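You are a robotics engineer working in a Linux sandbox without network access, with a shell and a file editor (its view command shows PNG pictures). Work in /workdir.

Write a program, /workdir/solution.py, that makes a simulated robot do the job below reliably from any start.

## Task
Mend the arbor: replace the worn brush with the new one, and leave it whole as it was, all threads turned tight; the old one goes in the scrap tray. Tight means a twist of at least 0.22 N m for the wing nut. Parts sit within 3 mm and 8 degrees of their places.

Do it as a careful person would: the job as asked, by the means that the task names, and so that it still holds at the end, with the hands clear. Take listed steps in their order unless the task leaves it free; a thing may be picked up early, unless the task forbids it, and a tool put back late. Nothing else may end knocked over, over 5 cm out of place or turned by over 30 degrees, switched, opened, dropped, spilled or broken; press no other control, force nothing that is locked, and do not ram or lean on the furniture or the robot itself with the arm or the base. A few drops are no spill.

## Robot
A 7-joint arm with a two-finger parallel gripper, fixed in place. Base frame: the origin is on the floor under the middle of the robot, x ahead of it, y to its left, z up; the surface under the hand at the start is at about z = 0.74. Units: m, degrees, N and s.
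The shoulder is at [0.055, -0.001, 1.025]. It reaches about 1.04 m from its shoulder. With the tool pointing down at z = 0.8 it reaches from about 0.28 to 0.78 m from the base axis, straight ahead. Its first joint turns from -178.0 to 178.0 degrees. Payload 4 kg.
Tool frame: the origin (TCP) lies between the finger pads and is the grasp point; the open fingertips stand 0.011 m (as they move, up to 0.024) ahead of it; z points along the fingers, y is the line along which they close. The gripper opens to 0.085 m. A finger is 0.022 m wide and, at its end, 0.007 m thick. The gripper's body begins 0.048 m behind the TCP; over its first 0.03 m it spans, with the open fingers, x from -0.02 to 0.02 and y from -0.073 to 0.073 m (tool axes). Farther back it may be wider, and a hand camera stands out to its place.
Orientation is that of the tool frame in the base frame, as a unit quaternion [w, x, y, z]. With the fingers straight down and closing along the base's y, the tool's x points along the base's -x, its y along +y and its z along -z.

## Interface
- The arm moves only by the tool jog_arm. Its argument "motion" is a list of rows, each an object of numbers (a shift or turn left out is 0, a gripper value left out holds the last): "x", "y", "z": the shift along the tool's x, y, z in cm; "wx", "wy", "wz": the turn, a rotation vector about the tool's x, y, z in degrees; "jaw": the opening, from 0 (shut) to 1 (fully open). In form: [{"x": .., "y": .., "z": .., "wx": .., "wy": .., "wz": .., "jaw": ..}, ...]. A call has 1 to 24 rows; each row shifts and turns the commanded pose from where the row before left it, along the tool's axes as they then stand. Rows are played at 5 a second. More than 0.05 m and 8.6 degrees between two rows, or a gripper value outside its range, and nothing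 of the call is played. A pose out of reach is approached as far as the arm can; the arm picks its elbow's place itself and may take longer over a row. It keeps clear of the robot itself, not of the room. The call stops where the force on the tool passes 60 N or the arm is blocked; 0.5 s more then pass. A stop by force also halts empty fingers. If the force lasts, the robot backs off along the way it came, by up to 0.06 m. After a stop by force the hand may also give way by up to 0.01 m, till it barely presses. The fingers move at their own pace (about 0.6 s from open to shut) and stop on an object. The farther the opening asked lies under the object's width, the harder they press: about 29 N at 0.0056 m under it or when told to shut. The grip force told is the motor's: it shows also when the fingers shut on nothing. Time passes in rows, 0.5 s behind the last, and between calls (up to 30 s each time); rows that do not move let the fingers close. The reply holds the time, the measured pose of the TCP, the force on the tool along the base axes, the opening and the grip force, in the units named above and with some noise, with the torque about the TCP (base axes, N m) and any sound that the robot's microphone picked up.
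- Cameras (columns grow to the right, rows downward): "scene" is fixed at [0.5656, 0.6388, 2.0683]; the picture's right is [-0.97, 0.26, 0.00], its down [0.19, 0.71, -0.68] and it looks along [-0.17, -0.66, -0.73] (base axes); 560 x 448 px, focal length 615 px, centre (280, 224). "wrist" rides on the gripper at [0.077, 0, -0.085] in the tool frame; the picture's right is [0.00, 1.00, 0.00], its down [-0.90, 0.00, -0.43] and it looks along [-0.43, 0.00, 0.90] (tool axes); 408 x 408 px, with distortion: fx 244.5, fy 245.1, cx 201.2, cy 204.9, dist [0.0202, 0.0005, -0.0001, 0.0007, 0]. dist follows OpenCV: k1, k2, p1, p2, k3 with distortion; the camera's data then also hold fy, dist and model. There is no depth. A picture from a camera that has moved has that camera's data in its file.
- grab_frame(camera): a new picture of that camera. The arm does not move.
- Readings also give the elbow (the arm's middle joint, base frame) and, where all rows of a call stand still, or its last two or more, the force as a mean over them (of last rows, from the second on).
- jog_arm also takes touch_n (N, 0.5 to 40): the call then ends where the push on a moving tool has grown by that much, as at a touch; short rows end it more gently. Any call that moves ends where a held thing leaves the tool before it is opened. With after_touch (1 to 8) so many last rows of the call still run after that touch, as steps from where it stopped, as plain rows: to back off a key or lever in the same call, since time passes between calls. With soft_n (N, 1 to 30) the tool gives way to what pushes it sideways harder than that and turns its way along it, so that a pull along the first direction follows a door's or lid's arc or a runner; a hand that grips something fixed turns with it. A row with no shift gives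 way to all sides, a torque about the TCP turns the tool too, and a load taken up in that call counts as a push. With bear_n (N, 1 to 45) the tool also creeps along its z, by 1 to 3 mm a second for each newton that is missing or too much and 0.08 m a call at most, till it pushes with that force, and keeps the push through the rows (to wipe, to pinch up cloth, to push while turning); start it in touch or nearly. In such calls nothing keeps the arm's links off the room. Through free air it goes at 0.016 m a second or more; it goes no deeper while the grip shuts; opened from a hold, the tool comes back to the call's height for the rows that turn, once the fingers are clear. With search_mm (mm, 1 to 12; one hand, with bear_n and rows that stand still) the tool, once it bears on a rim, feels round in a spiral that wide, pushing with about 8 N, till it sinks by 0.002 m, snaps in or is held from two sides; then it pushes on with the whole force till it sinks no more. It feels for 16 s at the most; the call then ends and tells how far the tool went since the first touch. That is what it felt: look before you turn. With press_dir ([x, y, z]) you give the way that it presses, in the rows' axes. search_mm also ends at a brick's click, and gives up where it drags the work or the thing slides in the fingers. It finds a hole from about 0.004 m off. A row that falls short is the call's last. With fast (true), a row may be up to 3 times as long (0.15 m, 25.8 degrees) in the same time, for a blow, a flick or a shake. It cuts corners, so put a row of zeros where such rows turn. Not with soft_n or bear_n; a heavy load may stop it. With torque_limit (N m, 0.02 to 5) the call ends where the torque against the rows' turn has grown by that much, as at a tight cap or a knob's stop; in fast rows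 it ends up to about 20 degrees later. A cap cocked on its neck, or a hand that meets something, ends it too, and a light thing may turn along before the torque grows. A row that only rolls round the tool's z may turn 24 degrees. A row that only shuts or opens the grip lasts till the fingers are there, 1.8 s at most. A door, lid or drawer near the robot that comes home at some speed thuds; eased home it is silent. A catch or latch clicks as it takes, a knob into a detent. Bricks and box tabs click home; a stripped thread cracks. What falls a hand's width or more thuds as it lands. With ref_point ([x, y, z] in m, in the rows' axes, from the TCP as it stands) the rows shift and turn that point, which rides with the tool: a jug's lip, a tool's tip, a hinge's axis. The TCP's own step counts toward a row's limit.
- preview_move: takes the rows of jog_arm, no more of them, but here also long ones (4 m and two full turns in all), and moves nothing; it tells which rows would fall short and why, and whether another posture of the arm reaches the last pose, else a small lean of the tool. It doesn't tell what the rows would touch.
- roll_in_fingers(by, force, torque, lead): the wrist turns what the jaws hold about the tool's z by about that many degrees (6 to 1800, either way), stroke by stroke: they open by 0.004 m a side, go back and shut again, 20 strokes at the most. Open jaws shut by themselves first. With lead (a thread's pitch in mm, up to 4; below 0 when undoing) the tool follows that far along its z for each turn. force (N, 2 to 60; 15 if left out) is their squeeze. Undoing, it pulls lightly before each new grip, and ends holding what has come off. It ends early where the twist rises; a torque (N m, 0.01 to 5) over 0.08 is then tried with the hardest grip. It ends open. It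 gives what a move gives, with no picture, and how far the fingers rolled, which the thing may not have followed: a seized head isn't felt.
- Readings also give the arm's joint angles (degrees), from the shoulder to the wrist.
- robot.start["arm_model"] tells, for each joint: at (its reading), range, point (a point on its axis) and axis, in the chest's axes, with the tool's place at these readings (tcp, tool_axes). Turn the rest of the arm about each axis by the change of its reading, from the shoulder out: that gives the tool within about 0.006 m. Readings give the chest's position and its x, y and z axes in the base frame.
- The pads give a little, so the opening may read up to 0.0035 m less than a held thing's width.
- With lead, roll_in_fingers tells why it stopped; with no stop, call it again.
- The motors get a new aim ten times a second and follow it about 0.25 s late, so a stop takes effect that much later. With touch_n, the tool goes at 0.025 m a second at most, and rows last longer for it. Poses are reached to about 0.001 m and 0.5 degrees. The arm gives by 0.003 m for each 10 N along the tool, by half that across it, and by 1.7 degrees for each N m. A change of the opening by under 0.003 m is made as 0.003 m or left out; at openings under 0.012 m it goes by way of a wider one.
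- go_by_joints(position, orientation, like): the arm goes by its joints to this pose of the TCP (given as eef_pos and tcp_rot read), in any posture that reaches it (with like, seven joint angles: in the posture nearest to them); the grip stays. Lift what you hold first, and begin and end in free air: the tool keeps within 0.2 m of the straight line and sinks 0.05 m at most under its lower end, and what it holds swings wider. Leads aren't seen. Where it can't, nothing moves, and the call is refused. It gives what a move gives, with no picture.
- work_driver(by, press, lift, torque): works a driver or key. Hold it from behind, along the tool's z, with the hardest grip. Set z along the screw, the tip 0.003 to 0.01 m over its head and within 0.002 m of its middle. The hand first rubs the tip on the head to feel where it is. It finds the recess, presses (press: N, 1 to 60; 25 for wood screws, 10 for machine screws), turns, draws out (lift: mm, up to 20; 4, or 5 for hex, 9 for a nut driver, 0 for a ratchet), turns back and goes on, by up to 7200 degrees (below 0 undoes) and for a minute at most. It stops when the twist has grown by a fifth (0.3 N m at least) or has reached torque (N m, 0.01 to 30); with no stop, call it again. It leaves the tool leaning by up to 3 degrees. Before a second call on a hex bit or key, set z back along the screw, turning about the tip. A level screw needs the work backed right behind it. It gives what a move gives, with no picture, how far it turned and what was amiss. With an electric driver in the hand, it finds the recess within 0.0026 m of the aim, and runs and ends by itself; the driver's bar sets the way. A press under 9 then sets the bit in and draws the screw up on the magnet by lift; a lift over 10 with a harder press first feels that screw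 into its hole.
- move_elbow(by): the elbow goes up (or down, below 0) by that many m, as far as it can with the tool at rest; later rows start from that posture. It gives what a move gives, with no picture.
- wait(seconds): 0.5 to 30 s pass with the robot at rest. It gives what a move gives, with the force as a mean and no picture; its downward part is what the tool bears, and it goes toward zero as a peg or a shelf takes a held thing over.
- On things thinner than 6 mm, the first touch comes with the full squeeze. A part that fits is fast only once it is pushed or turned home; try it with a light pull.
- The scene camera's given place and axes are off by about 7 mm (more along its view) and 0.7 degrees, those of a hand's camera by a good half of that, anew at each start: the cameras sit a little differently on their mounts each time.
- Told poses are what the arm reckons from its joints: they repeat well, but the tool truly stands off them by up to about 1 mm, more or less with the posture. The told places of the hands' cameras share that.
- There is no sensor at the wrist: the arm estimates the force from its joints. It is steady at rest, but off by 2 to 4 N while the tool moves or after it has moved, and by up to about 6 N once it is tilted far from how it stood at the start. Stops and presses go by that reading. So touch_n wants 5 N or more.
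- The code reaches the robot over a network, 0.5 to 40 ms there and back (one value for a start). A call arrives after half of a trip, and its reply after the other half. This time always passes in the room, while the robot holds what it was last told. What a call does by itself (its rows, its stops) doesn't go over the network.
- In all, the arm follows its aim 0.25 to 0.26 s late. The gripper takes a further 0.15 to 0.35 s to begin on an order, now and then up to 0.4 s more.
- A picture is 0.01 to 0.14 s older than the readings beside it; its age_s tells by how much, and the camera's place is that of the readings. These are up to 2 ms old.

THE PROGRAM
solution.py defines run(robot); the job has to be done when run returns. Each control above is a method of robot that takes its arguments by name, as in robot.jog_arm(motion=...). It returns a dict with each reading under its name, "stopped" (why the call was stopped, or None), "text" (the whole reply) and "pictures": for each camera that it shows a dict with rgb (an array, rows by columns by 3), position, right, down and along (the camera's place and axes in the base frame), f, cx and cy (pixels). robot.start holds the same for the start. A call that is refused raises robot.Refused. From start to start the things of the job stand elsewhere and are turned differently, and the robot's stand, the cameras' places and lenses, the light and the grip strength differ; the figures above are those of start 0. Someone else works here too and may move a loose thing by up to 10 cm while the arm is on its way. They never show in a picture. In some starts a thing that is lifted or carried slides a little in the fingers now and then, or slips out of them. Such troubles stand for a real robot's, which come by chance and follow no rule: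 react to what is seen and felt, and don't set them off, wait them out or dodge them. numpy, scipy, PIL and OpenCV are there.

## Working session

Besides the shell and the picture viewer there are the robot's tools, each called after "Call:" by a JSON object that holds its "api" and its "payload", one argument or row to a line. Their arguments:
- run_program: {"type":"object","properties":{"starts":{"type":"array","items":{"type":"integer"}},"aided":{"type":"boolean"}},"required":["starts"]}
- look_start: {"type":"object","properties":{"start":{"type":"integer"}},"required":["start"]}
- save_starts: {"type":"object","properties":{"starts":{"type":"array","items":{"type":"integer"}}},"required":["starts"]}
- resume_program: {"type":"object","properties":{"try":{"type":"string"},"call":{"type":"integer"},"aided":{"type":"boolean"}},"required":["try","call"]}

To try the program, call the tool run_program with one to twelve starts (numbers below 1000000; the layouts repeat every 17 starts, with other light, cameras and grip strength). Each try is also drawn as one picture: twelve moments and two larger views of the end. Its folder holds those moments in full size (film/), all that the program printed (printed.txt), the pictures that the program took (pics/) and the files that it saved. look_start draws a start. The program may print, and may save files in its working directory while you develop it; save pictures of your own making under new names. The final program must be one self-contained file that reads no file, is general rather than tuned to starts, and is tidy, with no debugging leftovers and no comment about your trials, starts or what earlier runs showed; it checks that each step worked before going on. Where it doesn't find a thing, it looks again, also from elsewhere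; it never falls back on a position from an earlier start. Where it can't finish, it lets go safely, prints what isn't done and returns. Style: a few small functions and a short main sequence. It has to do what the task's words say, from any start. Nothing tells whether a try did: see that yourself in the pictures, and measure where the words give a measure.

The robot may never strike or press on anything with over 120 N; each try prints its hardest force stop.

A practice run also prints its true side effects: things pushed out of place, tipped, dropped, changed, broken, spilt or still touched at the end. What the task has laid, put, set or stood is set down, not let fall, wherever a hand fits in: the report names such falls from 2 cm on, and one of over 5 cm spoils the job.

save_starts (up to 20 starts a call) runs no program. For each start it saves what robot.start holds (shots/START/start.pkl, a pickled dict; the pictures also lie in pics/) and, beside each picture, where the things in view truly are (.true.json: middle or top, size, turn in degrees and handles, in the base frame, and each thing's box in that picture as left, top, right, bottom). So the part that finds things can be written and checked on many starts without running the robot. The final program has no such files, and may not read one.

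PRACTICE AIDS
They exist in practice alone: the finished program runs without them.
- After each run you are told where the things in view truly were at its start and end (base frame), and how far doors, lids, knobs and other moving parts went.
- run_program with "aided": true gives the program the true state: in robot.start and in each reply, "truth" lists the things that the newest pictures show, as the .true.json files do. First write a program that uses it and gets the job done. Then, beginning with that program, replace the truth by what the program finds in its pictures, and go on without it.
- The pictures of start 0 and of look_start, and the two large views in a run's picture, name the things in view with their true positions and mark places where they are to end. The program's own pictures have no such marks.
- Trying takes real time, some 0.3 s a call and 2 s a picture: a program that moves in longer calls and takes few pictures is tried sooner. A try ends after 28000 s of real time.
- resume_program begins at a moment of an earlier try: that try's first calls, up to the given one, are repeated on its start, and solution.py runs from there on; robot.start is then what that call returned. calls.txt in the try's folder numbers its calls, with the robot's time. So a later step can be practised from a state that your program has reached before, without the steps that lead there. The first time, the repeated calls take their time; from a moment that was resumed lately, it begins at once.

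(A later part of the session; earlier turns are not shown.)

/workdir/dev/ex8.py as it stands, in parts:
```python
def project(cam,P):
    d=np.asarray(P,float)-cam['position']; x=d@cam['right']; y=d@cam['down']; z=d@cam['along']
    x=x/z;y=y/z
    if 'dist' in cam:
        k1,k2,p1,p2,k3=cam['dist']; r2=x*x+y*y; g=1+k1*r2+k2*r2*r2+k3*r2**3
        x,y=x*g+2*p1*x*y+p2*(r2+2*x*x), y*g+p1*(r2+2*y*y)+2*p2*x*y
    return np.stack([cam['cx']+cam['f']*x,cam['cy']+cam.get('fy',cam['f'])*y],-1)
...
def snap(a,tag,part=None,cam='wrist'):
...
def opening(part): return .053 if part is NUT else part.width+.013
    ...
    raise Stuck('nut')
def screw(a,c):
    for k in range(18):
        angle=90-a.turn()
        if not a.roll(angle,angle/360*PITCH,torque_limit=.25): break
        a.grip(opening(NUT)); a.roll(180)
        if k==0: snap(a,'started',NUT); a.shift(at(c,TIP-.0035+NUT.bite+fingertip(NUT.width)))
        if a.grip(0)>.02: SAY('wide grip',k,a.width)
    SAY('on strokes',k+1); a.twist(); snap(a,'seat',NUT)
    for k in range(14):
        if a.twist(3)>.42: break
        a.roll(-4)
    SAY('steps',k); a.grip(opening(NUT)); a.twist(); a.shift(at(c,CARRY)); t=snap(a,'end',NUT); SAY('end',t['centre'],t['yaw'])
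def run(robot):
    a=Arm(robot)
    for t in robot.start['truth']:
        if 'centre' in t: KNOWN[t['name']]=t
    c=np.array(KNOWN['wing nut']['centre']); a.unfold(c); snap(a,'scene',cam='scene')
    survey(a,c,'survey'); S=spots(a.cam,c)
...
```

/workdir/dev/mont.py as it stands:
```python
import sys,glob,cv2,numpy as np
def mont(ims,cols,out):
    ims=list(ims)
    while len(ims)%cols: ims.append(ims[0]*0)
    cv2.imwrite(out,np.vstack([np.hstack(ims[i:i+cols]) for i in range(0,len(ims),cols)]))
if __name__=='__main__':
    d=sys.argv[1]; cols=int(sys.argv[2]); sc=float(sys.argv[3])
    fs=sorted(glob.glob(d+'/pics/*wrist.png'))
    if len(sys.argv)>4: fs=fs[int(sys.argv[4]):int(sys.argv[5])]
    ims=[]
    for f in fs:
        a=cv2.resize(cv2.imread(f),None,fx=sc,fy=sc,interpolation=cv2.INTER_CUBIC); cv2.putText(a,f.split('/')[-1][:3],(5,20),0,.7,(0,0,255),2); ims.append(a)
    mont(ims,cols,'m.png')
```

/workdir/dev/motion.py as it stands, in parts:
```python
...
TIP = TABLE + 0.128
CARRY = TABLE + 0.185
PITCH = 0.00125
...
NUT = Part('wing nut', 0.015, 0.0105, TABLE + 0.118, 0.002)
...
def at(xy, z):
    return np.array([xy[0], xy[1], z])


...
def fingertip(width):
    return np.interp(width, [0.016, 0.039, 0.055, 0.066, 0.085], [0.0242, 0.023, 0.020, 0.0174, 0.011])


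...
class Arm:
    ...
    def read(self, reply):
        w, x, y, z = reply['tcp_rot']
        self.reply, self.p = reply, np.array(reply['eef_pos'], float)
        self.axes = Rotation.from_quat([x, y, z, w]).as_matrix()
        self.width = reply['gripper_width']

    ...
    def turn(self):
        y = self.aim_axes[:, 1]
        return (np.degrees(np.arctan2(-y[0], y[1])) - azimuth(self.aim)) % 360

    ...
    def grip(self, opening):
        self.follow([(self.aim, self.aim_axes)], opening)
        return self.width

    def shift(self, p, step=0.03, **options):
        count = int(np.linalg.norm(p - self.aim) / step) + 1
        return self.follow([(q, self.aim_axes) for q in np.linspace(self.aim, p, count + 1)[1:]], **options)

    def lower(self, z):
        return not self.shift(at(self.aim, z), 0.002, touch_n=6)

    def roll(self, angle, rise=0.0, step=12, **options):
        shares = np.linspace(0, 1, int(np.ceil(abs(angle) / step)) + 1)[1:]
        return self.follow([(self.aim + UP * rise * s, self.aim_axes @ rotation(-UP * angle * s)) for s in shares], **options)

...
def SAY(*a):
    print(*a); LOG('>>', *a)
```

Call:
{"api": "resume_program", "payload": {
  "try": "012_start1",
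  "call": 331,
  "aided": true
}}

```text
start 1: the program ran to its end; ended at 566 s after 102 calls; force stops 0; side effects: none; picture: runs/013_start1/film.png
truly, at the start (base frame, m): arbor vise middle [0.393, -0.533, 0.804], turned -160.0 degrees; new brush middle [0.387, -0.31, 0.755], turned 11.0 degrees; brass brush middle [0.4, -0.53, 0.846], turned -160.0 degrees; clamp washer middle [0.4, -0.53, 0.855], turned -160.0 degrees; wing nut middle [0.4, -0.53, 0.868], turned -160.0 degrees; worn brush middle [0.4, -0.53, 0.834], turned -160.0 degrees; scrap tray top [0.156, -0.645, 0.744], turned -150.0 degrees; scrap tray middle [0.156, -0.645, 0.757], turned -150.0 degrees
truly, at the end (base frame, m): arbor vise middle [0.392, -0.528, 0.804], turned 165.0 degrees; new brush middle [0.399, -0.529, 0.834], turned -38.0 degrees; brass brush middle [0.399, -0.529, 0.846], turned 164.0 degrees; clamp washer middle [0.4, -0.529, 0.855], turned 163.0 degrees; wing nut middle [0.399, -0.53, 0.868], turned -69.0 degrees; worn brush middle [0.156, -0.646, 0.75], turned -163.0 degrees; leaflet middle [0.611, -0.59, 0.873], turned -135.0 degrees; peg board middle [0.519, -0.331, 0.752], turned -141.0 degrees; scrap tray middle [0.156, -0.645, 0.757], turned -150.0 degrees
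, [0.0, 1.0, 0.0], [0.0, 0.0, 1.
1 246.4 0.07 1.04 0.0153 36.0 -160.0 -160.0 None chest axes: [[1.0, 0.0, 0.0], [0.0, 1.0, 0.0], [0.0, 0.0, 1.
2 240.4 0.05 0.96 0.0153 31.0 -160.0 -160.0 None chest axes: [[1.0, 0.0, 0.0], [0.0, 1.0, 0.0], [0.0, 0.0, 1.
3 234.4 0.25 1.45 0.0156 26.0 -160.0 -160.0 None chest axes: [[1.0, 0.0, 0.0], [0.0, 1.0, 0.0], [0.0, 0.0, 1.
4 228.4 0.22 1.49 0.0156 21.0 -160.0 -160.0 None chest axes: [[1.0, 0.0, 0.0], [0.0, 1.0, 0.0], [0.0, 0.0, 1.
5 222.4 0.36 1.74 0.016 16.0 -160.0 -160.0 None chest axes: [[1.0, 0.0, 0.0], [0.0, 1.0, 0.0], [0.0, 0.0, 1.
6 216.4 0.65 1.84 0.0163 10.0 -160.0 -160.0 None chest axes: [[1.0, 0.0, 0.0], [0.0, 1.0, 0.0], [0.0, 0.0, 1.
7 210.4 0.62 2.0 0.0163 5.0 -160.0 -160.0 None chest axes: [[1.0, 0.0, 0.0], [0.0, 1.0, 0.0], [0.0, 0.0, 1.
8 204.4 0.77 2.11 0.0167 0.0 -160.0 -160.0 None chest axes: [[1.0, 0.0, 0.0], [0.0, 1.0, 0.0], [0.0, 0.0, 1.
9 198.4 0.8 2.34 0.0187 -3.0 -160.0 -160.0 None chest axes: [[1.0, 0.0, 0.0], [0.0, 1.0, 0.0], [0.0, 0.0, 1.
10 192.4 0.91 2.14 0.0197 -7.0 -160.0 -160.0 None chest axes: [[1.0, 0.0, 0.0], [0.0, 1.0, 0.0], [0.0, 0.0, 1.
11 186.4 0.97 2.29 0.0207 -11.0 -160.0 -160.0 None chest axes: [[1.0, 0.0, 0.0], [0.0, 1.0, 0.0], [0.0, 0.0, 1.
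12 180.4 0.93 2.34 0.0221 -15.0 -160.0 -160.0 None chest axes: [[1.0, 0.0, -0.0001], [0.0, 1.0, 0.0001], [0.000
13 174.4 0.92 2.7 0.0228 -20.0 -161.0 -162.0 None chest axes: [[1.0, 0.0, 0.0], [0.0, 1.0, 0.0], [0.0, 0.0, 1.
14 168.4 1.08 2.52 0.0235 -25.0 -164.0 -164.0 None chest axes: [[1.0, 0.0, -0.0001], [0.0, 1.0, 0.0], [0.0001, 
15 162.4 1.03 2.26 0.0241 -30.0 -167.0 -168.0 None chest axes: [[1.0, 0.0, 0.0], [0.0, 1.0, 0.0001], [0.0, -0.0
16 156.4 1.04 2.62 0.0245 -36.0 -171.0 -171.0 None chest axes: [[1.0, 0.0, 0.0], [0.0, 1.0, 0.0], [0.0, 0.0, 1.
17 150.4 1.01 2.51 0.0245 -41.0 -175.0 -175.0 None chest axes: [[1.0, 0.0, 0.0], [0.0, 1.0, 0.0], [0.0, 0.0, 1.
18 144.4 1.01 2.76 0.0248 -47.0 -179.0 -179.0 None chest axes: [[1.0, 0.0, 0.0], [0.0, 1.0, 0.0001], [0.0, -0.0
19 138.4 1.14 2.44 0.0252 -53.0 177.0 176.0 None chest axes: [[1.0, 0.0, 0.0], [0.0, 1.0, 0.0], [0.0, 0.0, 1.
20 132.4 1.05 2.58 0.0252 -58.0 173.0 173.0 None chest axes: [[1.0, 0.0, 0.0], [0.0, 1.0, 0.0], [0.0, 0.0, 1.
21 126.4 1.01 2.62 0.0252 -64.0 169.0 168.0 None chest axes: [[1.0, 0.0, 0.0], [0.0, 1.0, 0.0], [0.0, 0.0, 1.
-0.18
{'name': 'wing nut', 'centre': [0.399, -0.53, 0.868], 'size': [0.039, 0.016, 0.021], 'yaw': -69.0, 'tilt': 0, 'foot_top_z': [0.858, 0.879]}
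```

```bash
cd /workdir; head -14 runs/013_start1/printed.txt | cut -c1-200; grep -n "stopped" runs/013_start1/log.txt | cut -c1-200
```

```text
0 90.04663610764854 -0.19 0.016 None
1 90.0466433267853 -0.17 0.016 None
2 90.04665054592127 -0.07 0.016 None
3 90.0466577650565 -0.37 0.016 None
4 90.04666498419095 -0.22 0.016 None
5 90.04667220332468 -0.19 0.016 None
6 90.04667942245766 -0.01 0.015 None
7 252.39146580077028 -0.23 0.015 stopped in row 3: the torque grew by the amount asked; the commanded pose is now the measured one
{'name': 'wing nut', 'centre': [0.4, -0.53, 0.868], 'size': [0.039, 0.016, 0.021], 'yaw': 36.0, 'tilt': 0, 'foot_top_z': [0.858, 0.878]}
0 252.4 -0.18 0.11 0.015 36.0 -160.0 -160.0 None chest axes: [[1.0, 0.0, 0.0], [0.0, 1.0, 0.0], [0.0, 0.0, 1.
1 246.4 0.07 1.04 0.0153 36.0 -160.0 -160.0 None chest axes: [[1.0, 0.0, 0.0], [0.0, 1.0, 0.0], [0.0, 0.0, 1.
2 240.4 0.05 0.96 0.0153 31.0 -160.0 -160.0 None chest axes: [[1.0, 0.0, 0.0], [0.0, 1.0, 0.0], [0.0, 0.0, 1.
3 234.4 0.25 1.45 0.0156 26.0 -160.0 -160.0 None chest axes: [[1.0, 0.0, 0.0], [0.0, 1.0, 0.0], [0.0, 0.0, 1.
4 228.4 0.22 1.49 0.0156 21.0 -160.0 -160.0 None chest axes: [[1.0, 0.0, 0.0], [0.0, 1.0, 0.0], [0.0, 0.0, 1.
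32:524.9 [0.3999, -0.5309, 0.8845] e [0. 0. 0.] [0.0, 0.0, 0.0] psi 252.4 F [0.2, -3.0, 0.6] Tz -0.23 w 0.015 31.9 el 1.28 69.9 stopped in row 3: the torque grew by the amount asked; the commanded p  
```

```bash
cd /workdir; python3 - <<'E'
s=open('dev/ex8.py').read()
i=s.index('def screw'); j=s.index('def run')
s=s[:i]+'''def screw(a,c):
    free=[]
    for k in range(20):
        angle=90-a.turn()
        if not a.roll(angle,angle/360*PITCH,torque_limit=.45):
            base=np.median(free) if free else 0; tight=False
            while a.turn()>80 and not tight:
                a.roll(-4); lag=Rotation.from_matrix(a.axes @ a.aim_axes.T).as_rotvec(degrees=True)[2]
                tight=a.reply['wrist_torque'][2]-base>.6 and lag>1.1
            SAY('stop',k,round(base,2),a.reply['wrist_torque'][2],round(lag,2),a.width,tight)
            if tight: break
        else: free.append(a.reply['wrist_torque'][2])
        a.grip(opening(NUT)); a.roll(180)
        if k==0: snap(a,'started',NUT); a.shift(at(c,TIP-.0035+NUT.bite+fingertip(NUT.width)))
        if a.grip(0)>.02: SAY('wide grip',k,a.width)
    a.grip(opening(NUT)); a.shift(at(c,CARRY)); t=snap(a,'end',NUT); SAY('end',t['centre'],t['yaw'])
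'''+s[j:]
open('dev/ex8.py','w').write(s)
s=open('dev/motion.py').read()
s=s.replace("touch_n=6)","touch_n=7)")
open('dev/motion.py','w').write(s)
E
cat dev/motion.py dev/ex8.py > solution.py
```

```text
(no output)
```

Call:
{"api": "run_program", "payload": {
  "starts": [3,5,7,12,14,16],
  "aided": true
}}

```text
start 3: the program ran to its end; ended at 463 s after 316 calls; force stops 0; side effects: none; picture: runs/014_start3/film.png
truly, at the start (base frame, m): arbor vise middle [0.255, -0.451, 0.804], turned -127.0 degrees; new brush middle [0.46, -0.326, 0.755], turned 102.0 degrees; brass brush middle [0.26, -0.445, 0.846], turned -127.0 degrees; clamp washer middle [0.26, -0.445, 0.855], turned -127.0 degrees; wing nut middle [0.26, -0.445, 0.868], turned -127.0 degrees; worn brush middle [0.26, -0.445, 0.834], turned -127.0 degrees; scrap tray top [0.114, -0.611, 0.744], turned -120.0 degrees; peg board middle [0.496, -0.349, 0.752], turned -131.0 degrees
truly, at the end (base frame, m): arbor vise middle [0.255, -0.451, 0.804], turned -127.0 degrees; new brush middle [0.26, -0.445, 0.834], turned 76.0 degrees; brass brush middle [0.26, -0.445, 0.846], turned -120.0 degrees; clamp washer middle [0.261, -0.446, 0.855], turned -127.0 degrees; wing nut middle [0.26, -0.445, 0.868], turned 9.0 degrees; worn brush middle [0.115, -0.612, 0.75], turned -92.0 degrees; scrap tray top [0.114, -0.611, 0.744], turned -120.0 degrees; scrap tray middle [0.114, -0.611, 0.757], turned -120.0 degrees; peg board middle [0.496, -0.349, 0.752], turned -131.0 degrees; leaflet middle [0.497, -0.677, 0.873], turned -134.0 degrees
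nut [0.26, -0.445, 0.868] -127.0
strokes 13
LOST brass brush overspot 196.6 0.0 ([0.385, -0.507, 0.746], 0) hand [ 0.3856 -0.5065  0.7759]
SEARCH new brush 0.8525 stopped in row 2: it sank and bears again, or is held from two sides; the commanded pose is now the measured one
SEARCH brass brush 0.8517 stopped in row 2: it sank and bears again, or is held from two sides; the commanded pose is now the measured one
stop 12 -0.1 0.67 1.63 0.0154 True
end [0.26, -0.445, 0.868] 9.0
time 462.5

start 5: the program ran to its end; ended at 463 s after 321 calls; force stops 0; side effects: none; picture: runs/014_start5/film.png
truly, at the start (base frame, m): arbor vise middle [0.723, -0.05, 0.804], turned -103.0 degrees; new brush middle [0.762, 0.202, 0.755], turned 151.0 degrees; brass brush middle [0.725, -0.043, 0.846], turned -103.0 degrees; clamp washer middle [0.725, -0.043, 0.855], turned -103.0 degrees; wing nut middle [0.725, -0.043, 0.868], turned -103.0 degrees; worn brush middle [0.725, -0.043, 0.834], turned -103.0 degrees; scrap tray top [0.67, -0.282, 0.744], turned -86.0 degrees
truly, at the end (base frame, m): arbor vise middle [0.723, -0.05, 0.804], turned -103.0 degrees; new brush middle [0.725, -0.042, 0.834], turned 131.0 degrees; brass brush middle [0.725, -0.043, 0.846], turned -104.0 degrees; clamp washer middle [0.725, -0.043, 0.855], turned -105.0 degrees; wing nut middle [0.725, -0.043, 0.868], turned -104.0 degrees; worn brush middle [0.671, -0.282, 0.75], turned -96.0 degrees; scrap tray top [0.67, -0.282, 0.744], turned -86.0 degrees; leaflet middle [0.952, -0.025, 0.873], turned -90.0 degrees; scrap tray middle [0.67, -0.282, 0.757], turned -86.0 degrees; peg board middle [0.698, 0.202, 0.752], turned -101.0 degrees
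nut [0.725, -0.043, 0.868] -103.0
strokes 13
relay
SEARCH new brush 0.8683 stopped in row 2: it sank and bears again, or is held from two sides; the commanded pose is now the measured one
stop 12 -0.09 0.66 1.92 0.0151 True
end [0.725, -0.043, 0.868] -104.0
time 462.7

start 7: the program ran to its end; ended at 476 s after 316 calls; force stops 0; side effects: none; picture: runs/014_start7/film.png
truly, at the start (base frame, m): arbor vise middle [0.371, -0.5, 0.804], turned -175.0 degrees; new brush middle [0.562, -0.319, 0.755], turned 79.0 degrees; brass brush middle [0.379, -0.499, 0.846], turned -175.0 degrees; clamp washer middle [0.379, -0.499, 0.855], turned -175.0 degrees; wing nut middle [0.379, -0.499, 0.868], turned -175.0 degrees; worn brush middle [0.379, -0.499, 0.834], turned -175.0 degrees; scrap tray top [0.176, -0.573, 0.744], turned -135.0 degrees; peg board middle [0.552, -0.304, 0.752], turned -122.0 degrees
truly, at the end (base frame, m): arbor vise middle [0.371, -0.5, 0.804], turned -175.0 degrees; new brush middle [0.379, -0.499, 0.834], turned 12.0 degrees; brass brush middle [0.38, -0.499, 0.846], turned -175.0 degrees; clamp washer middle [0.379, -0.499, 0.855], turned -175.0 degrees; wing nut middle [0.379, -0.499, 0.868], turned -148.0 degrees; worn brush middle [0.176, -0.573, 0.75], turned -164.0 degrees; scrap tray top [0.176, -0.573, 0.744], turned -135.0 degrees; leaflet middle [0.542, -0.662, 0.873], turned -135.0 degrees; scrap tray middle [0.176, -0.573, 0.757], turned -135.0 degrees; peg board middle [0.555, -0.302, 0.752], turned -122.0 degrees
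nut [0.379, -0.499, 0.868] -175.0
strokes 13
LOST new brush gripped 235.1 0.0401 ([0.563, -0.329, 0.756], 5) hand [ 0.5658 -0.3207  0.7814]
MOVED far new brush [ 0.562 -0.319  0.749] [0.563, -0.329, 0.755] 81.0 0
BLOCKED new brush [ 1.00000000e-04 -1.00000000e-04  9.20909091e-03]
SEARCH brass brush 0.8514 stopped in row 2: it sank and bears again, or is held from two sides; the commanded pose is now the measured one
stop 12 0.04 0.65 1.44 0.0152 True
end [0.379, -0.499, 0.868] -148.0
time 475.6

start 12: the program ran to its end; ended at 475 s after 322 calls; force stops 0; side effects: none; picture: runs/014_start12/film.png
truly, at the start (base frame, m): arbor vise middle [0.52, -0.43, 0.804], turned -98.0 degrees; new brush middle [0.675, -0.204, 0.757], turned 85.0 degrees; brass brush middle [0.522, -0.422, 0.846], turned -98.0 degrees; clamp washer middle [0.522, -0.422, 0.855], turned -98.0 degrees; wing nut middle [0.522, -0.422, 0.868], turned -98.0 degrees; worn brush middle [0.522, -0.422, 0.834], turned -98.0 degrees; scrap tray top [0.297, -0.49, 0.744], turned -152.0 degrees; scrap tray middle [0.297, -0.49, 0.757], turned -152.0 degrees
truly, at the end (base frame, m): arbor vise middle [0.521, -0.43, 0.804], turned -98.0 degrees; new brush middle [0.522, -0.422, 0.834], turned 60.0 degrees; brass brush middle [0.522, -0.422, 0.846], turned -99.0 degrees; clamp washer middle [0.522, -0.422, 0.855], turned -97.0 degrees; wing nut middle [0.522, -0.422, 0.868], turned 38.0 degrees; worn brush middle [0.297, -0.49, 0.75], turned -118.0 degrees; scrap tray top [0.297, -0.49, 0.744], turned -152.0 degrees; leaflet middle [0.682, -0.594, 0.873], turned -132.0 degrees; scrap tray middle [0.297, -0.49, 0.757], turned -152.0 degrees; peg board middle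 [0.672, -0.24, 0.752], turned -140.0 degrees
nut [0.522, -0.422, 0.868] -98.0
strokes 13
relay
SEARCH new brush 0.8517 stopped in row 2: it sank and bears again, or is held from two sides; the commanded pose is now the measured one
SEARCH brass brush 0.8518 stopped in row 2: it sank and bears again, or is held from two sides; the commanded pose is now the measured one
stop 12 0.0 0.64 1.9 0.0151 True
end [0.522, -0.422, 0.868] 38.0
time 474.9

start 14: the program ran to its end; ended at 488 s after 332 calls; force stops 0; side effects: none; picture: runs/014_start14/film.png
truly, at the start (base frame, m): arbor vise middle [0.523, -0.445, 0.804], turned -105.0 degrees; new brush middle [0.599, -0.302, 0.757], turned 64.0 degrees; brass brush middle [0.525, -0.437, 0.846], turned -105.0 degrees; clamp washer middle [0.525, -0.437, 0.855], turned -105.0 degrees; wing nut middle [0.525, -0.437, 0.868], turned -105.0 degrees; worn brush middle [0.525, -0.437, 0.834], turned -105.0 degrees; scrap tray top [0.34, -0.615, 0.744], turned -150.0 degrees
truly, at the end (base frame, m): arbor vise middle [0.523, -0.445, 0.804], turned -105.0 degrees; new brush middle [0.525, -0.437, 0.834], turned 54.0 degrees; brass brush middle [0.526, -0.437, 0.846], turned -105.0 degrees; clamp washer middle [0.525, -0.437, 0.855], turned -106.0 degrees; wing nut middle [0.525, -0.437, 0.868], turned 24.0 degrees; worn brush middle [0.34, -0.615, 0.75], turned -122.0 degrees; scrap tray top [0.34, -0.615, 0.744], turned -150.0 degrees; leaflet middle [0.719, -0.627, 0.873], turned -135.0 degrees; peg board middle [0.716, -0.293, 0.752], turned -128.0 degrees; scrap tray middle [0.34, -0.615, 0.757], turned -150.0 degrees
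nut [0.525, -0.437, 0.868] -105.0
strokes 13
relay
SEARCH brass brush 0.8517 stopped in row 2: it sank and bears again, or is held from two sides; the commanded pose is now the measured one
LOST wing nut lifted 338.6 0.0 ([0.387, -0.411, 0.75], 0) hand [ 0.3874 -0.4114  0.796 ]
stop 12 -0.08 0.59 1.45 0.0155 True
end [0.525, -0.437, 0.868] 24.0
time 488.3

start 16: the program ran to its end; ended at 470 s after 310 calls; force stops 0; side effects: none; picture: runs/014_start16/film.png
truly, at the start (base frame, m): arbor vise middle [0.394, -0.583, 0.804], turned -174.0 degrees; new brush middle [0.56, -0.391, 0.755], turned -125.0 degrees; brass brush middle [0.402, -0.582, 0.846], turned -174.0 degrees; clamp washer middle [0.402, -0.582, 0.855], turned -174.0 degrees; wing nut middle [0.402, -0.582, 0.868], turned -174.0 degrees; worn brush middle [0.402, -0.582, 0.834], turned -174.0 degrees; scrap tray top [0.162, -0.699, 0.744], turned -169.0 degrees
truly, at the end (base frame, m): arbor vise middle [0.394, -0.583, 0.804], turned -174.0 degrees; new brush middle [0.402, -0.582, 0.834], turned -100.0 degrees; brass brush middle [0.402, -0.582, 0.846], turned -126.0 degrees; clamp washer middle [0.402, -0.583, 0.855], turned -174.0 degrees; wing nut middle [0.402, -0.582, 0.868], turned -154.0 degrees; worn brush middle [0.162, -0.698, 0.75], turned 166.0 degrees; scrap tray top [0.162, -0.699, 0.744], turned -169.0 degrees; leaflet middle [0.545, -0.727, 0.873], turned -135.0 degrees; peg board middle [0.541, -0.394, 0.752], turned -137.0 degrees; scrap tray middle [0.162, -0.699, 0.757], turned -169.0 degrees
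nut [0.402, -0.582, 0.868] -174.0
strokes 13
SLID worn brush carried [ 0.4 -0.1 20.8] [ 0.5 -0.2 21.3] 0 3
BLOCKED new brush [0.00039606 0.00039835 0.00750909]
MOVED near brass brush [ 0.208 -0.58   0.74 ] [0.206, -0.563, 0.746]
MOVED far brass brush [ 0.208 -0.58   0.74 ] [0.2, -0.505, 0.746] 174.0 0
SEARCH wing nut 0.8676 stopped in row 2: it sank and bears again, or is held from two sides; the commanded pose is now the measured one
stop 12 -0.1 0.58 1.69 0.0152 True
end [0.402, -0.582, 0.868] -154.0
time 470.2
```

```bash
cd /workdir; for s in 3 14 7; do echo == $s; grep -B9 -A6 "LOST" runs/014_start$s/log.txt | cut -c1-215; done; echo == 16;  grep -B9 -A12 "MOVED near" runs/014_start16/log.txt | cut -c1-215; grep -B8 -A5 "SLID" runs/014_start16/log.txt | cut -c1-215
```

```text
== 3
189.8 [0.26, -0.4448, 0.8619] e [0.  0.2 0.1] [0.2, 0.0, 0.0] psi 180.0 F [0.7, -0.5, 0.7] Tz -0.3 w 0.0576 38.5 el 1.37 0.9   
   SNAP 18 gripped brass brush ([0.26, -0.445, 0.846], -127.0, 0, 'inhand', [0.2, 0.1, 15.9])
191.7 [0.2599, -0.4451, 0.8986] e [-0.1 -0.1  0.6] [0.2, 0.0, 0.0] psi 180.0 F [-0.3, -0.3, -2.9] Tz -0.13 w 0.0576 38.7 el 1.38 1.0   
192.4 [0.26, -0.4453, 0.9253] e [ 0.  -0.3  0.3] [0.0, 0.0, 0.0] psi 180.0 F [0.1, 0.0, -0.4] Tz -0.18 w 0.0576 38.6 el 1.39 1.1   
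   SNAP 19 lifted brass brush ([0.26, -0.446, 0.909], -127.0, 1, 'inhand', [0.6, 0.3, 16.3])
194.0 [0.3863, -0.5067, 0.9244] e [ 0.3  0.3 -0.6] [0.2, 0.0, -0.1] psi 180.0 F [0.2, -1.3, -1.3] Tz -0.04 w 0.0576 38.9 el 1.32 0.2   
   SNAP 20 carried brass brush ([0.387, -0.507, 0.908], -118.0, 0, 'inhand', [0.7, -0.4, 16.4])
196.6 [0.3856, -0.5065, 0.7759] e [0. 0. 0.] [0.0, 0.0, 0.0] psi 179.7 F [-0.2, -0.8, -0.3] Tz -0.05 w 0.0 31.2 el 1.27 -0.3 stopped in row 6: the held thing left the tool; the commanded pose is   
   SNAP 21 overspot brass brush ([0.385, -0.507, 0.746], -111.0, 0, 'inhand', [0.1, 0.7, 29.9])
>> LOST brass brush overspot 196.6 0.0 ([0.385, -0.507, 0.746], 0) hand [ 0.3856 -0.5065  0.7759]
198.2 [0.3858, -0.5063, 0.9254] e [0.3 0.2 0.4] [0.0, 0.0, 0.0] psi 179.7 F [0.8, -1.0, -0.9] Tz -0.14 w 0.0 30.7 el 1.32 0.1   
199.4 [0.3858, -0.5068, 0.9253] e [ 0.3 -0.3  0.3] [-0.1, 0.0, 0.3] psi 180.0 F [0.9, -1.0, -0.2] Tz -0.11 w 0.0851 0.1 el 1.32 0.5   
   SNAP 22 far brass brush ([0.385, -0.507, 0.746], -111.0, 0, 'inhand', [-0.4, 0.5, 179.3])
200.6 [0.3851, -0.5075, 0.9254] e [ 0.1 -0.5  0.4] [-0.1, 0.0, 0.4] psi 180.0 F [1.0, -0.9, 0.2] Tz -0.12 w 0.071 0.0 el 1.32 0.6   
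201.9 [0.3857, -0.5079, 0.8106] e [ 0.7 -0.9  0.6] [-0.3, -0.0, 0.4] psi 180.0 F [0.4, 0.0, 1.0] Tz -0.13 w 0.071 0.1 el 1.28 0.8   
   SNAP 23 near brass brush ([0.385, -0.507, 0.746], -111.0, 0, 'inhand', [-1.4, -0.1, 64.6])
== 14
331.8 [0.3874, -0.4113, 0.8098] e [ 0.4 -0.3  0.1] [-0.4, -0.1, 0.1] psi 177.1 F [-0.7, -1.6, -0.7] Tz -0.07 w 0.0529 0.0 el 1.33 4.7   
   SNAP 67 near wing nut ([0.387, -0.411, 0.75], -54.0, 0, 'inhand', [-0.8, 0.0, 59.8])
332.5 [0.3868, -0.4105, 0.7899] e [-0.2  0.5 -1. ] [-0.3, 0.0, 0.1] psi 177.1 F [-0.5, -2.0, -0.4] Tz -0.01 w 0.0529 0.0 el 1.32 5.0   
335.6 [0.3872, -0.4113, 0.7653] e [ 0.2 -0.3 -0.6] [-0.4, -0.1, 0.1] psi 177.1 F [-0.7, -1.5, 1.2] Tz 0.14 w 0.0529 0.0 el 1.31 5.4   
   SNAP 68 around wing nut ([0.387, -0.411, 0.75], -54.0, 0, 'inhand', [-0.4, -0.0, 15.3])
337.1 [0.3873, -0.4113, 0.7652] e [ 0.3 -0.3 -0.7] [-0.4, -0.1, 0.1] psi 177.1 F [-0.9, -1.6, 1.2] Tz 0.13 w 0.0158 31.7 el 1.31 5.4   
   SNAP 69 gripped wing nut ([0.387, -0.411, 0.75], -54.0, 0, 'inhand', [-0.5, 0.0, 15.2])
338.6 [0.3874, -0.4114, 0.796] e [0. 0. 0.] [0.0, 0.0, 0.0] psi 177.2 F [-0.3, -1.1, -2.2] Tz -0.14 w 0.0 24.2 el 1.32 4.9 stopped in row 4: the held thing left the tool; the commanded pose is   
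   SNAP 70 lifted wing nut ([0.387, -0.411, 0.75], -42.0, 0, 'inhand', [-0.9, 0.0, 46.0])
>> LOST wing nut lifted 338.6 0.0 ([0.387, -0.411, 0.75], 0) hand [ 0.3874 -0.4114  0.796 ]
340.3 [0.3872, -0.4117, 0.925] e [-0.2 -0.3 -0. ] [0.0, 0.0, 0.0] psi 177.2 F [0.0, -1.0, -1.8] Tz -0.2 w 0.0 24.4 el 1.37 3.3   
341.5 [0.3877, -0.4113, 0.9247] e [ 0.7 -0.3 -0.3] [0.1, -0.0, 0.0] psi 180.0 F [0.0, -0.7, -1.0] Tz -0.17 w 0.0853 0.1 el 1.37 5.8   
   SNAP 71 far wing nut ([0.387, -0.411, 0.75], -42.0, 0, 'inhand', [-0.5, 0.7, 174.7])
342.9 [0.3879, -0.4111, 0.9245] e [ 0.9 -0.1 -0.5] [0.0, 0.1, -0.2] psi 189.1 F [-0.7, -1.4, -0.6] Tz -0.19 w 0.0533 0.0 el 1.37 13.5   
344.3 [0.3874, -0.4112, 0.8094] e [ 0.4 -0.2 -0.3] [0.1, -0.0, -0.3] psi 189.1 F [0.1, -0.5, -1.1] Tz -0.07 w 0.0533 0.0 el 1.33 14.9   
   SNAP 72 near wing nut ([0.387, -0.411, 0.75], -42.0, 0, 'inhand', [-0.4, 0.2, 59.4])
== 7
   SNAP 30 far new brush ([0.562, -0.319, 0.755], 79.0, 0, 'inhand', [0.7, -0.4, 169.8])
228.0 [0.5618, -0.3188, 0.925] e [-0.2  0.2  0. ] [0.0, 0.1, 0.0] psi 180.0 F [0.1, 0.4, -0.4] Tz 0.14 w 0.0712 0.1 el 1.33 -1.3   
229.3 [0.5622, -0.3188, 0.8197] e [0.2 0.2 0.7] [0.0, 0.0, 0.0] psi 180.0 F [0.6, -0.3, 0.4] Tz 0.11 w 0.0712 0.1 el 1.29 -1.4   
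   SNAP 31 near new brush ([0.562, -0.319, 0.755], 79.0, 0, 'inhand', [-0.1, 0.3, 64.7])
230.1 [0.562, -0.3188, 0.7957] e [-0.   0.2  0.4] [0.0, 0.1, 0.0] psi 180.0 F [-0.2, 0.4, 0.4] Tz 0.09 w 0.0712 0.0 el 1.28 -1.4   
233.2 [0.5627, -0.3189, 0.7724] e [0.7 0.1 2.1] [-0.1, 0.1, 0.0] psi 180.0 F [0.7, 0.7, 2.4] Tz 0.09 w 0.0716 0.6 el 1.27 -1.6   
   SNAP 32 around new brush ([0.562, -0.319, 0.755], 79.0, 0, 'inhand', [-0.5, 0.4, 17.4])
235.1 [0.5658, -0.3207, 0.7814] e [ 3.8 -1.7 11.1] [-0.7, -0.4, -0.1] psi 180.0 F [0.3, 1.7, 15.5] Tz -0.02 w 0.0401 27.5 el 1.27 -1.9   
   SNAP 33 gripped new brush ([0.563, -0.329, 0.756], 81.0, 5, 'inhand', [1.7, 8.3, 25.5])
>> LOST new brush gripped 235.1 0.0401 ([0.563, -0.329, 0.756], 5) hand [ 0.5658 -0.3207  0.7814]
236.8 [0.5662, -0.3211, 0.7813] e [ 4.2 -2.1 11. ] [-0.8, -0.2, -0.2] psi 180.0 F [-0.3, 0.3, -0.5] Tz 0.01 w 0.0709 0.0 el 1.27 -2.0   
238.5 [0.5618, -0.3187, 0.925] e [-0.2  0.3  0. ] [-0.1, 0.0, -0.2] psi 180.0 F [0.2, -0.1, -1.0] Tz 0.05 w 0.0709 0.1 el 1.33 -1.0   
239.7 [0.5619, -0.3188, 0.9249] e [-0.1  0.2 -0.1] [-0.1, 0.0, -0.2] psi 180.0 F [0.0, 0.0, -0.3] Tz 0.03 w 0.0847 0.1 el 1.33 -1.0   
   SNAP 34 far new brush ([0.563, -0.329, 0.755], 81.0, 0, 'inhand', [6.3, 7.7, 169.9])
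>> MOVED far new brush [ 0.562 -0.319  0.749] [0.563, -0.329, 0.755] 81.0 0
241.4 [0.5632, -0.3288, 0.9249] e [ 0.2  0.2 -0.1] [0.0, -0.2, -0.1] psi 135.0 F [-0.5, -0.3, -0.5] Tz 0.01 w 0.0709 0.1 el 1.32 -40.8   
== 16
261.2 [0.4016, -0.5816, 0.8483] e [ 0.1 -0.2  3. ] [0.1, 0.1, 0.1] psi 180.0 F [0.8, -1.6, 0.3] Tz -0.02 w 0.0716 0.1 el 1.23 4.1   
262.3 [0.4018, -0.582, 0.9246] e [-0.2 -0.  -0.4] [0.1, 0.1, 0.0] psi 180.0 F [0.5, 2.0, -2.6] Tz -0.15 w 0.0716 0.1 el 1.24 3.3   
   SNAP 41 mounted new brush ([0.402, -0.582, 0.834], -100.0, 0, 'inhand', [0.3, -0.3, 90.6])
263.1 [0.4021, -0.582, 0.9247] e [ 0.1 -0.  -0.3] [0.1, 0.1, 0.1] psi 180.0 F [0.3, 0.3, -1.3] Tz -0.15 w 0.0716 0.1 el 1.24 3.3   
265.0 [0.2076, -0.5801, 0.9237] e [-0.4 -0.  -1.3] [-0.1, -0.1, 0.1] psi 180.0 F [-1.0, 0.3, 0.6] Tz -0.16 w 0.0851 0.1 el 1.32 6.8   
   SNAP 42 far brass brush ([0.208, -0.58, 0.746], 170.0, 0, 'inhand', [-0.3, -0.2, 177.7])
266.1 [0.2078, -0.5802, 0.9242] e [-0.1 -0.2 -0.8] [-0.1, -0.1, 0.1] psi 180.0 F [0.1, 0.9, -1.2] Tz -0.19 w 0.0712 0.0 el 1.32 6.7   
267.5 [0.2084, -0.5806, 0.8093] e [ 0.4 -0.7 -0.7] [-0.1, -0.1, 0.1] psi 180.0 F [-0.3, 1.3, 1.5] Tz -0.07 w 0.0712 0.1 el 1.28 8.0   
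   SNAP 43 near brass brush ([0.206, -0.563, 0.746], 171.0, 0, 'inhand', [-17.7, -2.1, 63.3])
>> MOVED near brass brush [ 0.208 -0.58   0.74 ] [0.206, -0.563, 0.746]
268.8 [0.2082, -0.5794, 0.9247] e [ 0.2  0.5 -0.3] [-0.1, -0.1, 0.1] psi 180.0 F [-0.3, 3.2, -1.5] Tz -0.15 w 0.0712 0.1 el 1.32 6.7   
269.9 [0.2083, -0.5798, 0.9245] e [ 0.4  0.2 -0.5] [-0.1, -0.1, 0.1] psi 180.0 F [1.3, 0.7, -0.3] Tz -0.15 w 0.0851 0.1 el 1.32 6.7   
   SNAP 44 far brass brush ([0.2, -0.505, 0.746], 174.0, 0, 'inhand', [-74.7, -11.1, 178.4])
>> MOVED far brass brush [ 0.208 -0.58   0.74 ] [0.2, -0.505, 0.746] 174.0 0
271.7 [0.1996, -0.5052, 0.9248] e [-0.4 -0.2 -0.2] [-0.4, -0.1, -0.2] psi 135.0 F [0.2, 1.2, -1.2] Tz -0.12 w 0.0712 0.0 el 1.36 -32.1   
273.0 [0.1997, -0.5053, 0.8091] e [-0.3 -0.3 -0.9] [-0.1, -0.1, -0.1] psi 135.0 F [1.7, -0.7, -0.1] Tz -0.16 w 0.0712 0.0 el 1.32 -28.4   
   SNAP 45 near brass brush ([0.2, -0.505, 0.746], 174.0, 0, 'inhand', [-0.5, -0.0, 63.1])
273.8 [0.2002, -0.5053, 0.786] e [ 0.2 -0.3 -0.8] [-0.1, -0.1, 0.0] psi 135.0 F [0.6, 1.5, -2.5] Tz -0.12 w 0.0712 0.1 el 1.31 -27.7   
276.9 [0.1996, -0.5046, 0.7608] e [-0.4  0.4 -1. ] [-0.1, -0.1, 0.0] psi 135.0 F [1.9, 2.5, -0.7] Tz 0.06 w 0.0712 0.0 el 1.3 -26.8   
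   SNAP 46 around brass brush ([0.2, -0.505, 0.746], 174.0, 0, 'inhand', [0.1, -0.5, 14.8])
278.5 [0.2, -0.5048, 0.761] e [-0.   0.2 -0.8] [-0.1, -0.1, 0.0] psi 135.0 F [0.9, 2.0, 0.7] Tz -0.12 w 0.058 38.8 el 1.3 -26.9   
   SNAP 47 gripped brass brush ([0.2, -0.505, 0.746], 174.0, 0, 'inhand', [0.2, -0.1, 15.0])
208.3 [0.402, -0.5817, 0.8487] e [-0.   0.3 -0.6] [0.1, 0.1, 0.1] psi 180.0 F [0.4, 0.8, -0.6] Tz 0.02 w 0.0709 0.0 el 1.23 3.6   
209.9 [0.4018, -0.5817, 0.8488] e [-0.2  0.3 -0.5] [0.1, 0.2, 0.1] psi 180.0 F [0.9, -0.2, -1.7] Tz -0.03 w 0.058 40.0 el 1.23 3.6   
   SNAP 24 gripped worn brush ([0.402, -0.582, 0.834], -174.0, 0, 'inhand', [0.4, -0.0, 14.8])
212.3 [0.4022, -0.5817, 0.8983] e [0.2 0.3 0.3] [0.1, 0.1, 0.0] psi 180.0 F [0.0, 1.8, -0.7] Tz -0.21 w 0.058 40.0 el 1.24 3.2   
213.4 [0.402, -0.5821, 0.9255] e [-0.  -0.1  0.5] [-0.0, 0.2, 0.1] psi 180.0 F [-0.9, 1.7, -0.4] Tz -0.22 w 0.058 40.0 el 1.24 2.9   
   SNAP 25 lifted worn brush ([0.403, -0.582, 0.91], -174.0, 0, 'inhand', [0.4, -1.0, 15.5])
215.7 [0.1625, -0.6995, 0.9252] e [ 0.5 -0.5  0.2] [-0.0, -0.1, -0.0] psi 182.3 F [-0.2, 1.2, 0.6] Tz -0.21 w 0.058 40.0 el 1.21 5.1   
   SNAP 26 carried worn brush ([0.163, -0.701, 0.91], 166.0, 3, 'inhand', [0.8, -0.2, 15.3])
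>> SLID worn brush carried [ 0.4 -0.1 20.8] [ 0.5 -0.2 21.3] 0 3
217.4 [0.1618, -0.6972, 0.7775] e [0.3 0.3 0.3] [-0.0, -0.1, -0.0] psi 182.3 F [-0.9, 1.9, -1.7] Tz -0.07 w 0.058 39.2 el 1.18 7.0   
   SNAP 27 overspot worn brush ([0.162, -0.698, 0.763], 166.0, 3, 'inhand', [0.1, -0.1, 14.5])
220.3 [0.1619, -0.6985, 0.7647] e [ 0.4 -1.   0. ] [-0.3, 0.2, -0.0] psi 182.3 F [-1.1, 1.6, 0.4] Tz 0.0 w 0.058 39.5 el 1.18 7.0 stopped in row 11: the force on the tool changed by as much as was ask  
221.4 [0.1613, -0.6977, 0.7646] e [-0.2 -0.2 -0.1] [-0.3, 0.2, -0.0] psi 182.3 F [0.0, 1.0, -1.1] Tz -0.12 w 0.0716 0.0 el 1.18 7.0   
222.3 [0.162, -0.6979, 0.8145] e [ 0.5 -0.4 -0.2] [-0.1, -0.1, -0.0] psi 182.3 F [1.5, 1.6, -0.1] Tz -0.12 w 0.0716 0.0 el 1.2 6.7   
```

```bash
cd /workdir; cat > dev/show.py <<'E'
import sys,glob,pickle,cv2,numpy as np
from mont import mont
cols=int(sys.argv[1]); sc=float(sys.argv[2]); ims=[]
for pat in sys.argv[3:]:
    for f in sorted(glob.glob('/workdir/runs/'+pat+'.pkl')):
        d=pickle.load(open(f,'rb'))
        if 'wrist' not in d['pictures']: continue
        a=cv2.resize(d['pictures']['wrist']['rgb'][...,::-1],None,fx=sc,fy=sc,interpolation=cv2.INTER_CUBIC)
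        cv2.putText(a,f.split('start')[1][:-4],(5,15),0,.5,(255,0,0),2); ims.append(a)
mont(ims,cols,'/workdir/m.png'); print(len(ims))
E
python3 dev/show.py 4 1 '014_start7/f*_new' '014_start16/f03[0-4]*_new'
```

```text
21
```

View /workdir/m.png

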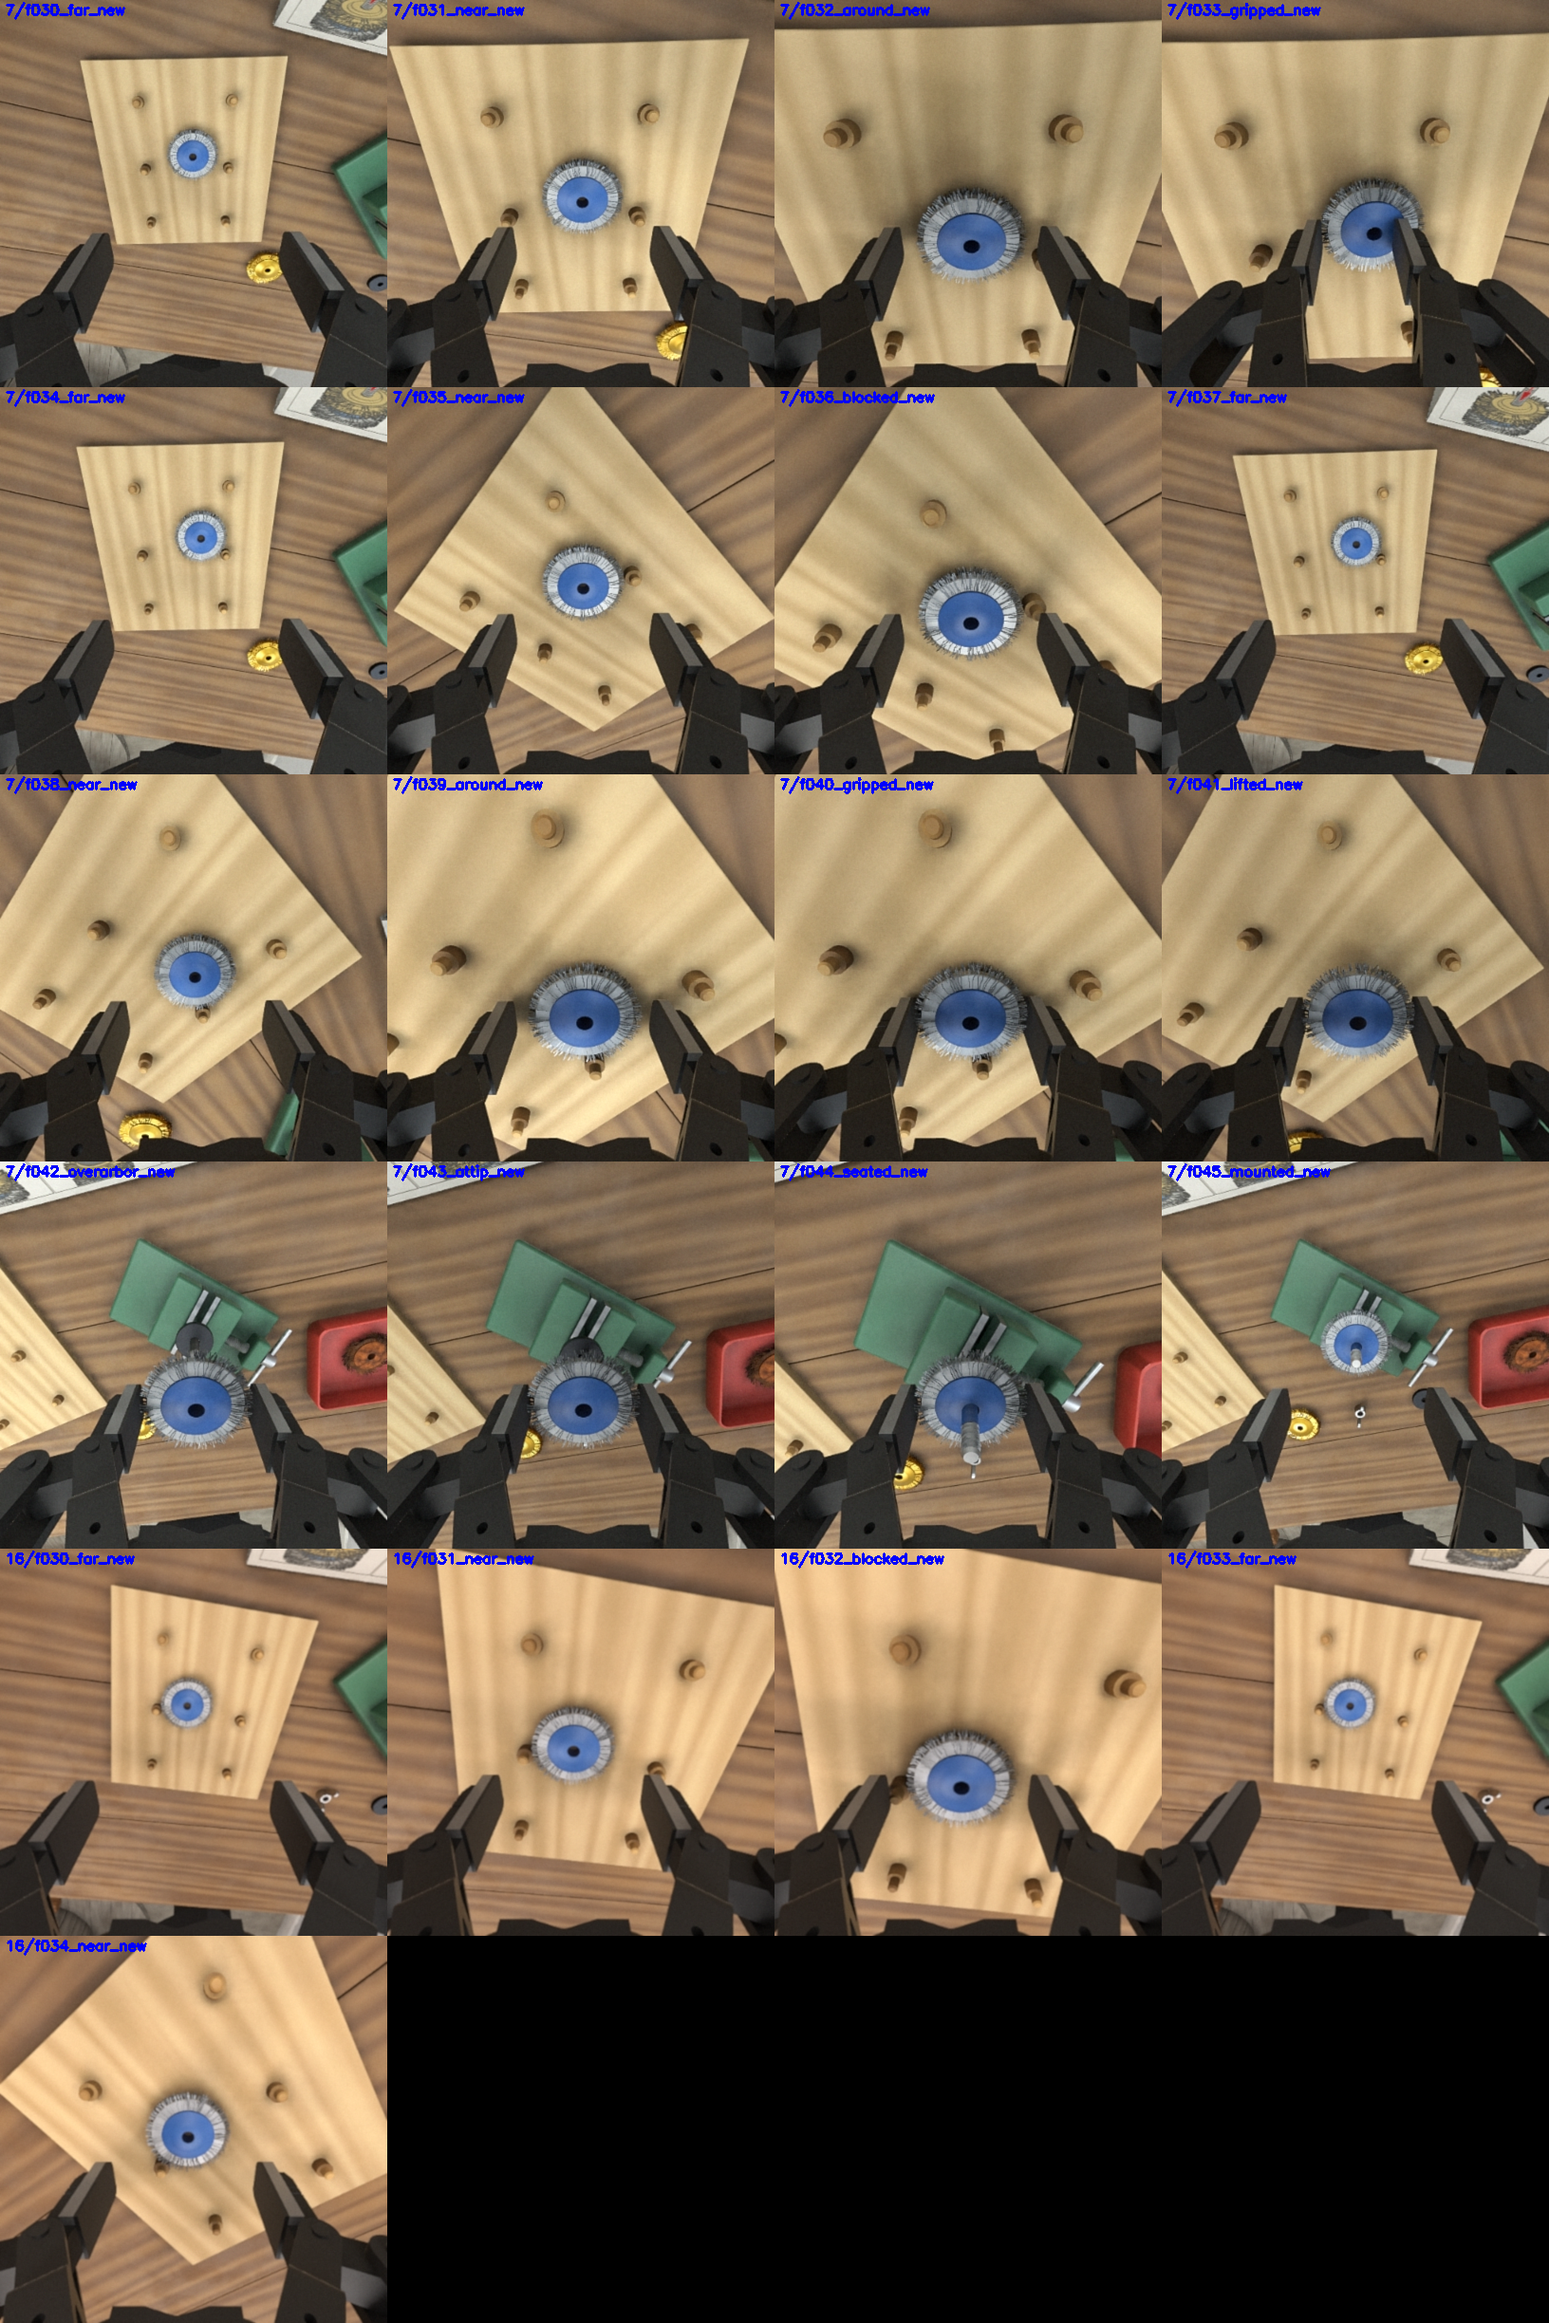

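```bash
cd /workdir; cat > dev/data.py <<'E'
import glob,pickle,numpy as np,cv2
from scipy.spatial.transform import Rotation
NAMES={'wing':'wing nut','clamp':'clamp washer','brass':'brass brush','worn':'worn brush','new':'new brush'}
def load(f):
    d=pickle.load(open(f,'rb')); w,x,y,z=d['tcp_rot']
    d['p']=np.array(d['eef_pos']); d['axes']=Rotation.from_quat([x,y,z,w]).as_matrix()
    d['cam']=list(d['pictures'].values())[0]; d['T']={t['name']:t for t in d.get('truth',[]) if 'centre' in t}
    b=f.split('/')[-1][:-4].split('_'); d['tag']=b[1]; d['name']=NAMES.get(b[2]) if len(b)>2 else None; d['f']=f; d['id']=f.split('start')[1][:-4]
    return d
def files(pat): return sorted(glob.glob('/workdir/runs/'+pat+'.pkl'))
E
cat > dev/zoom.py <<'E'
import sys; from data import *; from cam import project; from mont import mont
half=int(sys.argv[1]); ims=[]
runs=sorted(glob.glob('/workdir/runs/'+sys.argv[2]))
for r in runs:
    for pat in sys.argv[3:]:
        k=0
        if ':' in pat: pat,k=pat.split(':'); k=int(k)
        d=load(sorted(glob.glob(r+'/f*_'+pat+'.pkl'))[k]); u,v=project(d['cam'],d['T'][d['name']]['centre'])
        a=cv2.getRectSubPix(d['cam']['rgb'],(2*half,2*half),(round(u),round(v)))
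        a=cv2.resize(a[...,::-1],(224,224),interpolation=cv2.INTER_CUBIC); cv2.putText(a,d['id'],(2,12),0,.4,(255,0,0),1); ims.append(a)
mont(ims,len(sys.argv)-3,'/workdir/m.png')
E
python3 dev/zoom.py 40 '01[24]_*' arbor_wing cal_wing:0 cal_wing:1 cal_wing:2 far_wing near_wing attip_wing
```

```text
(no output)
```

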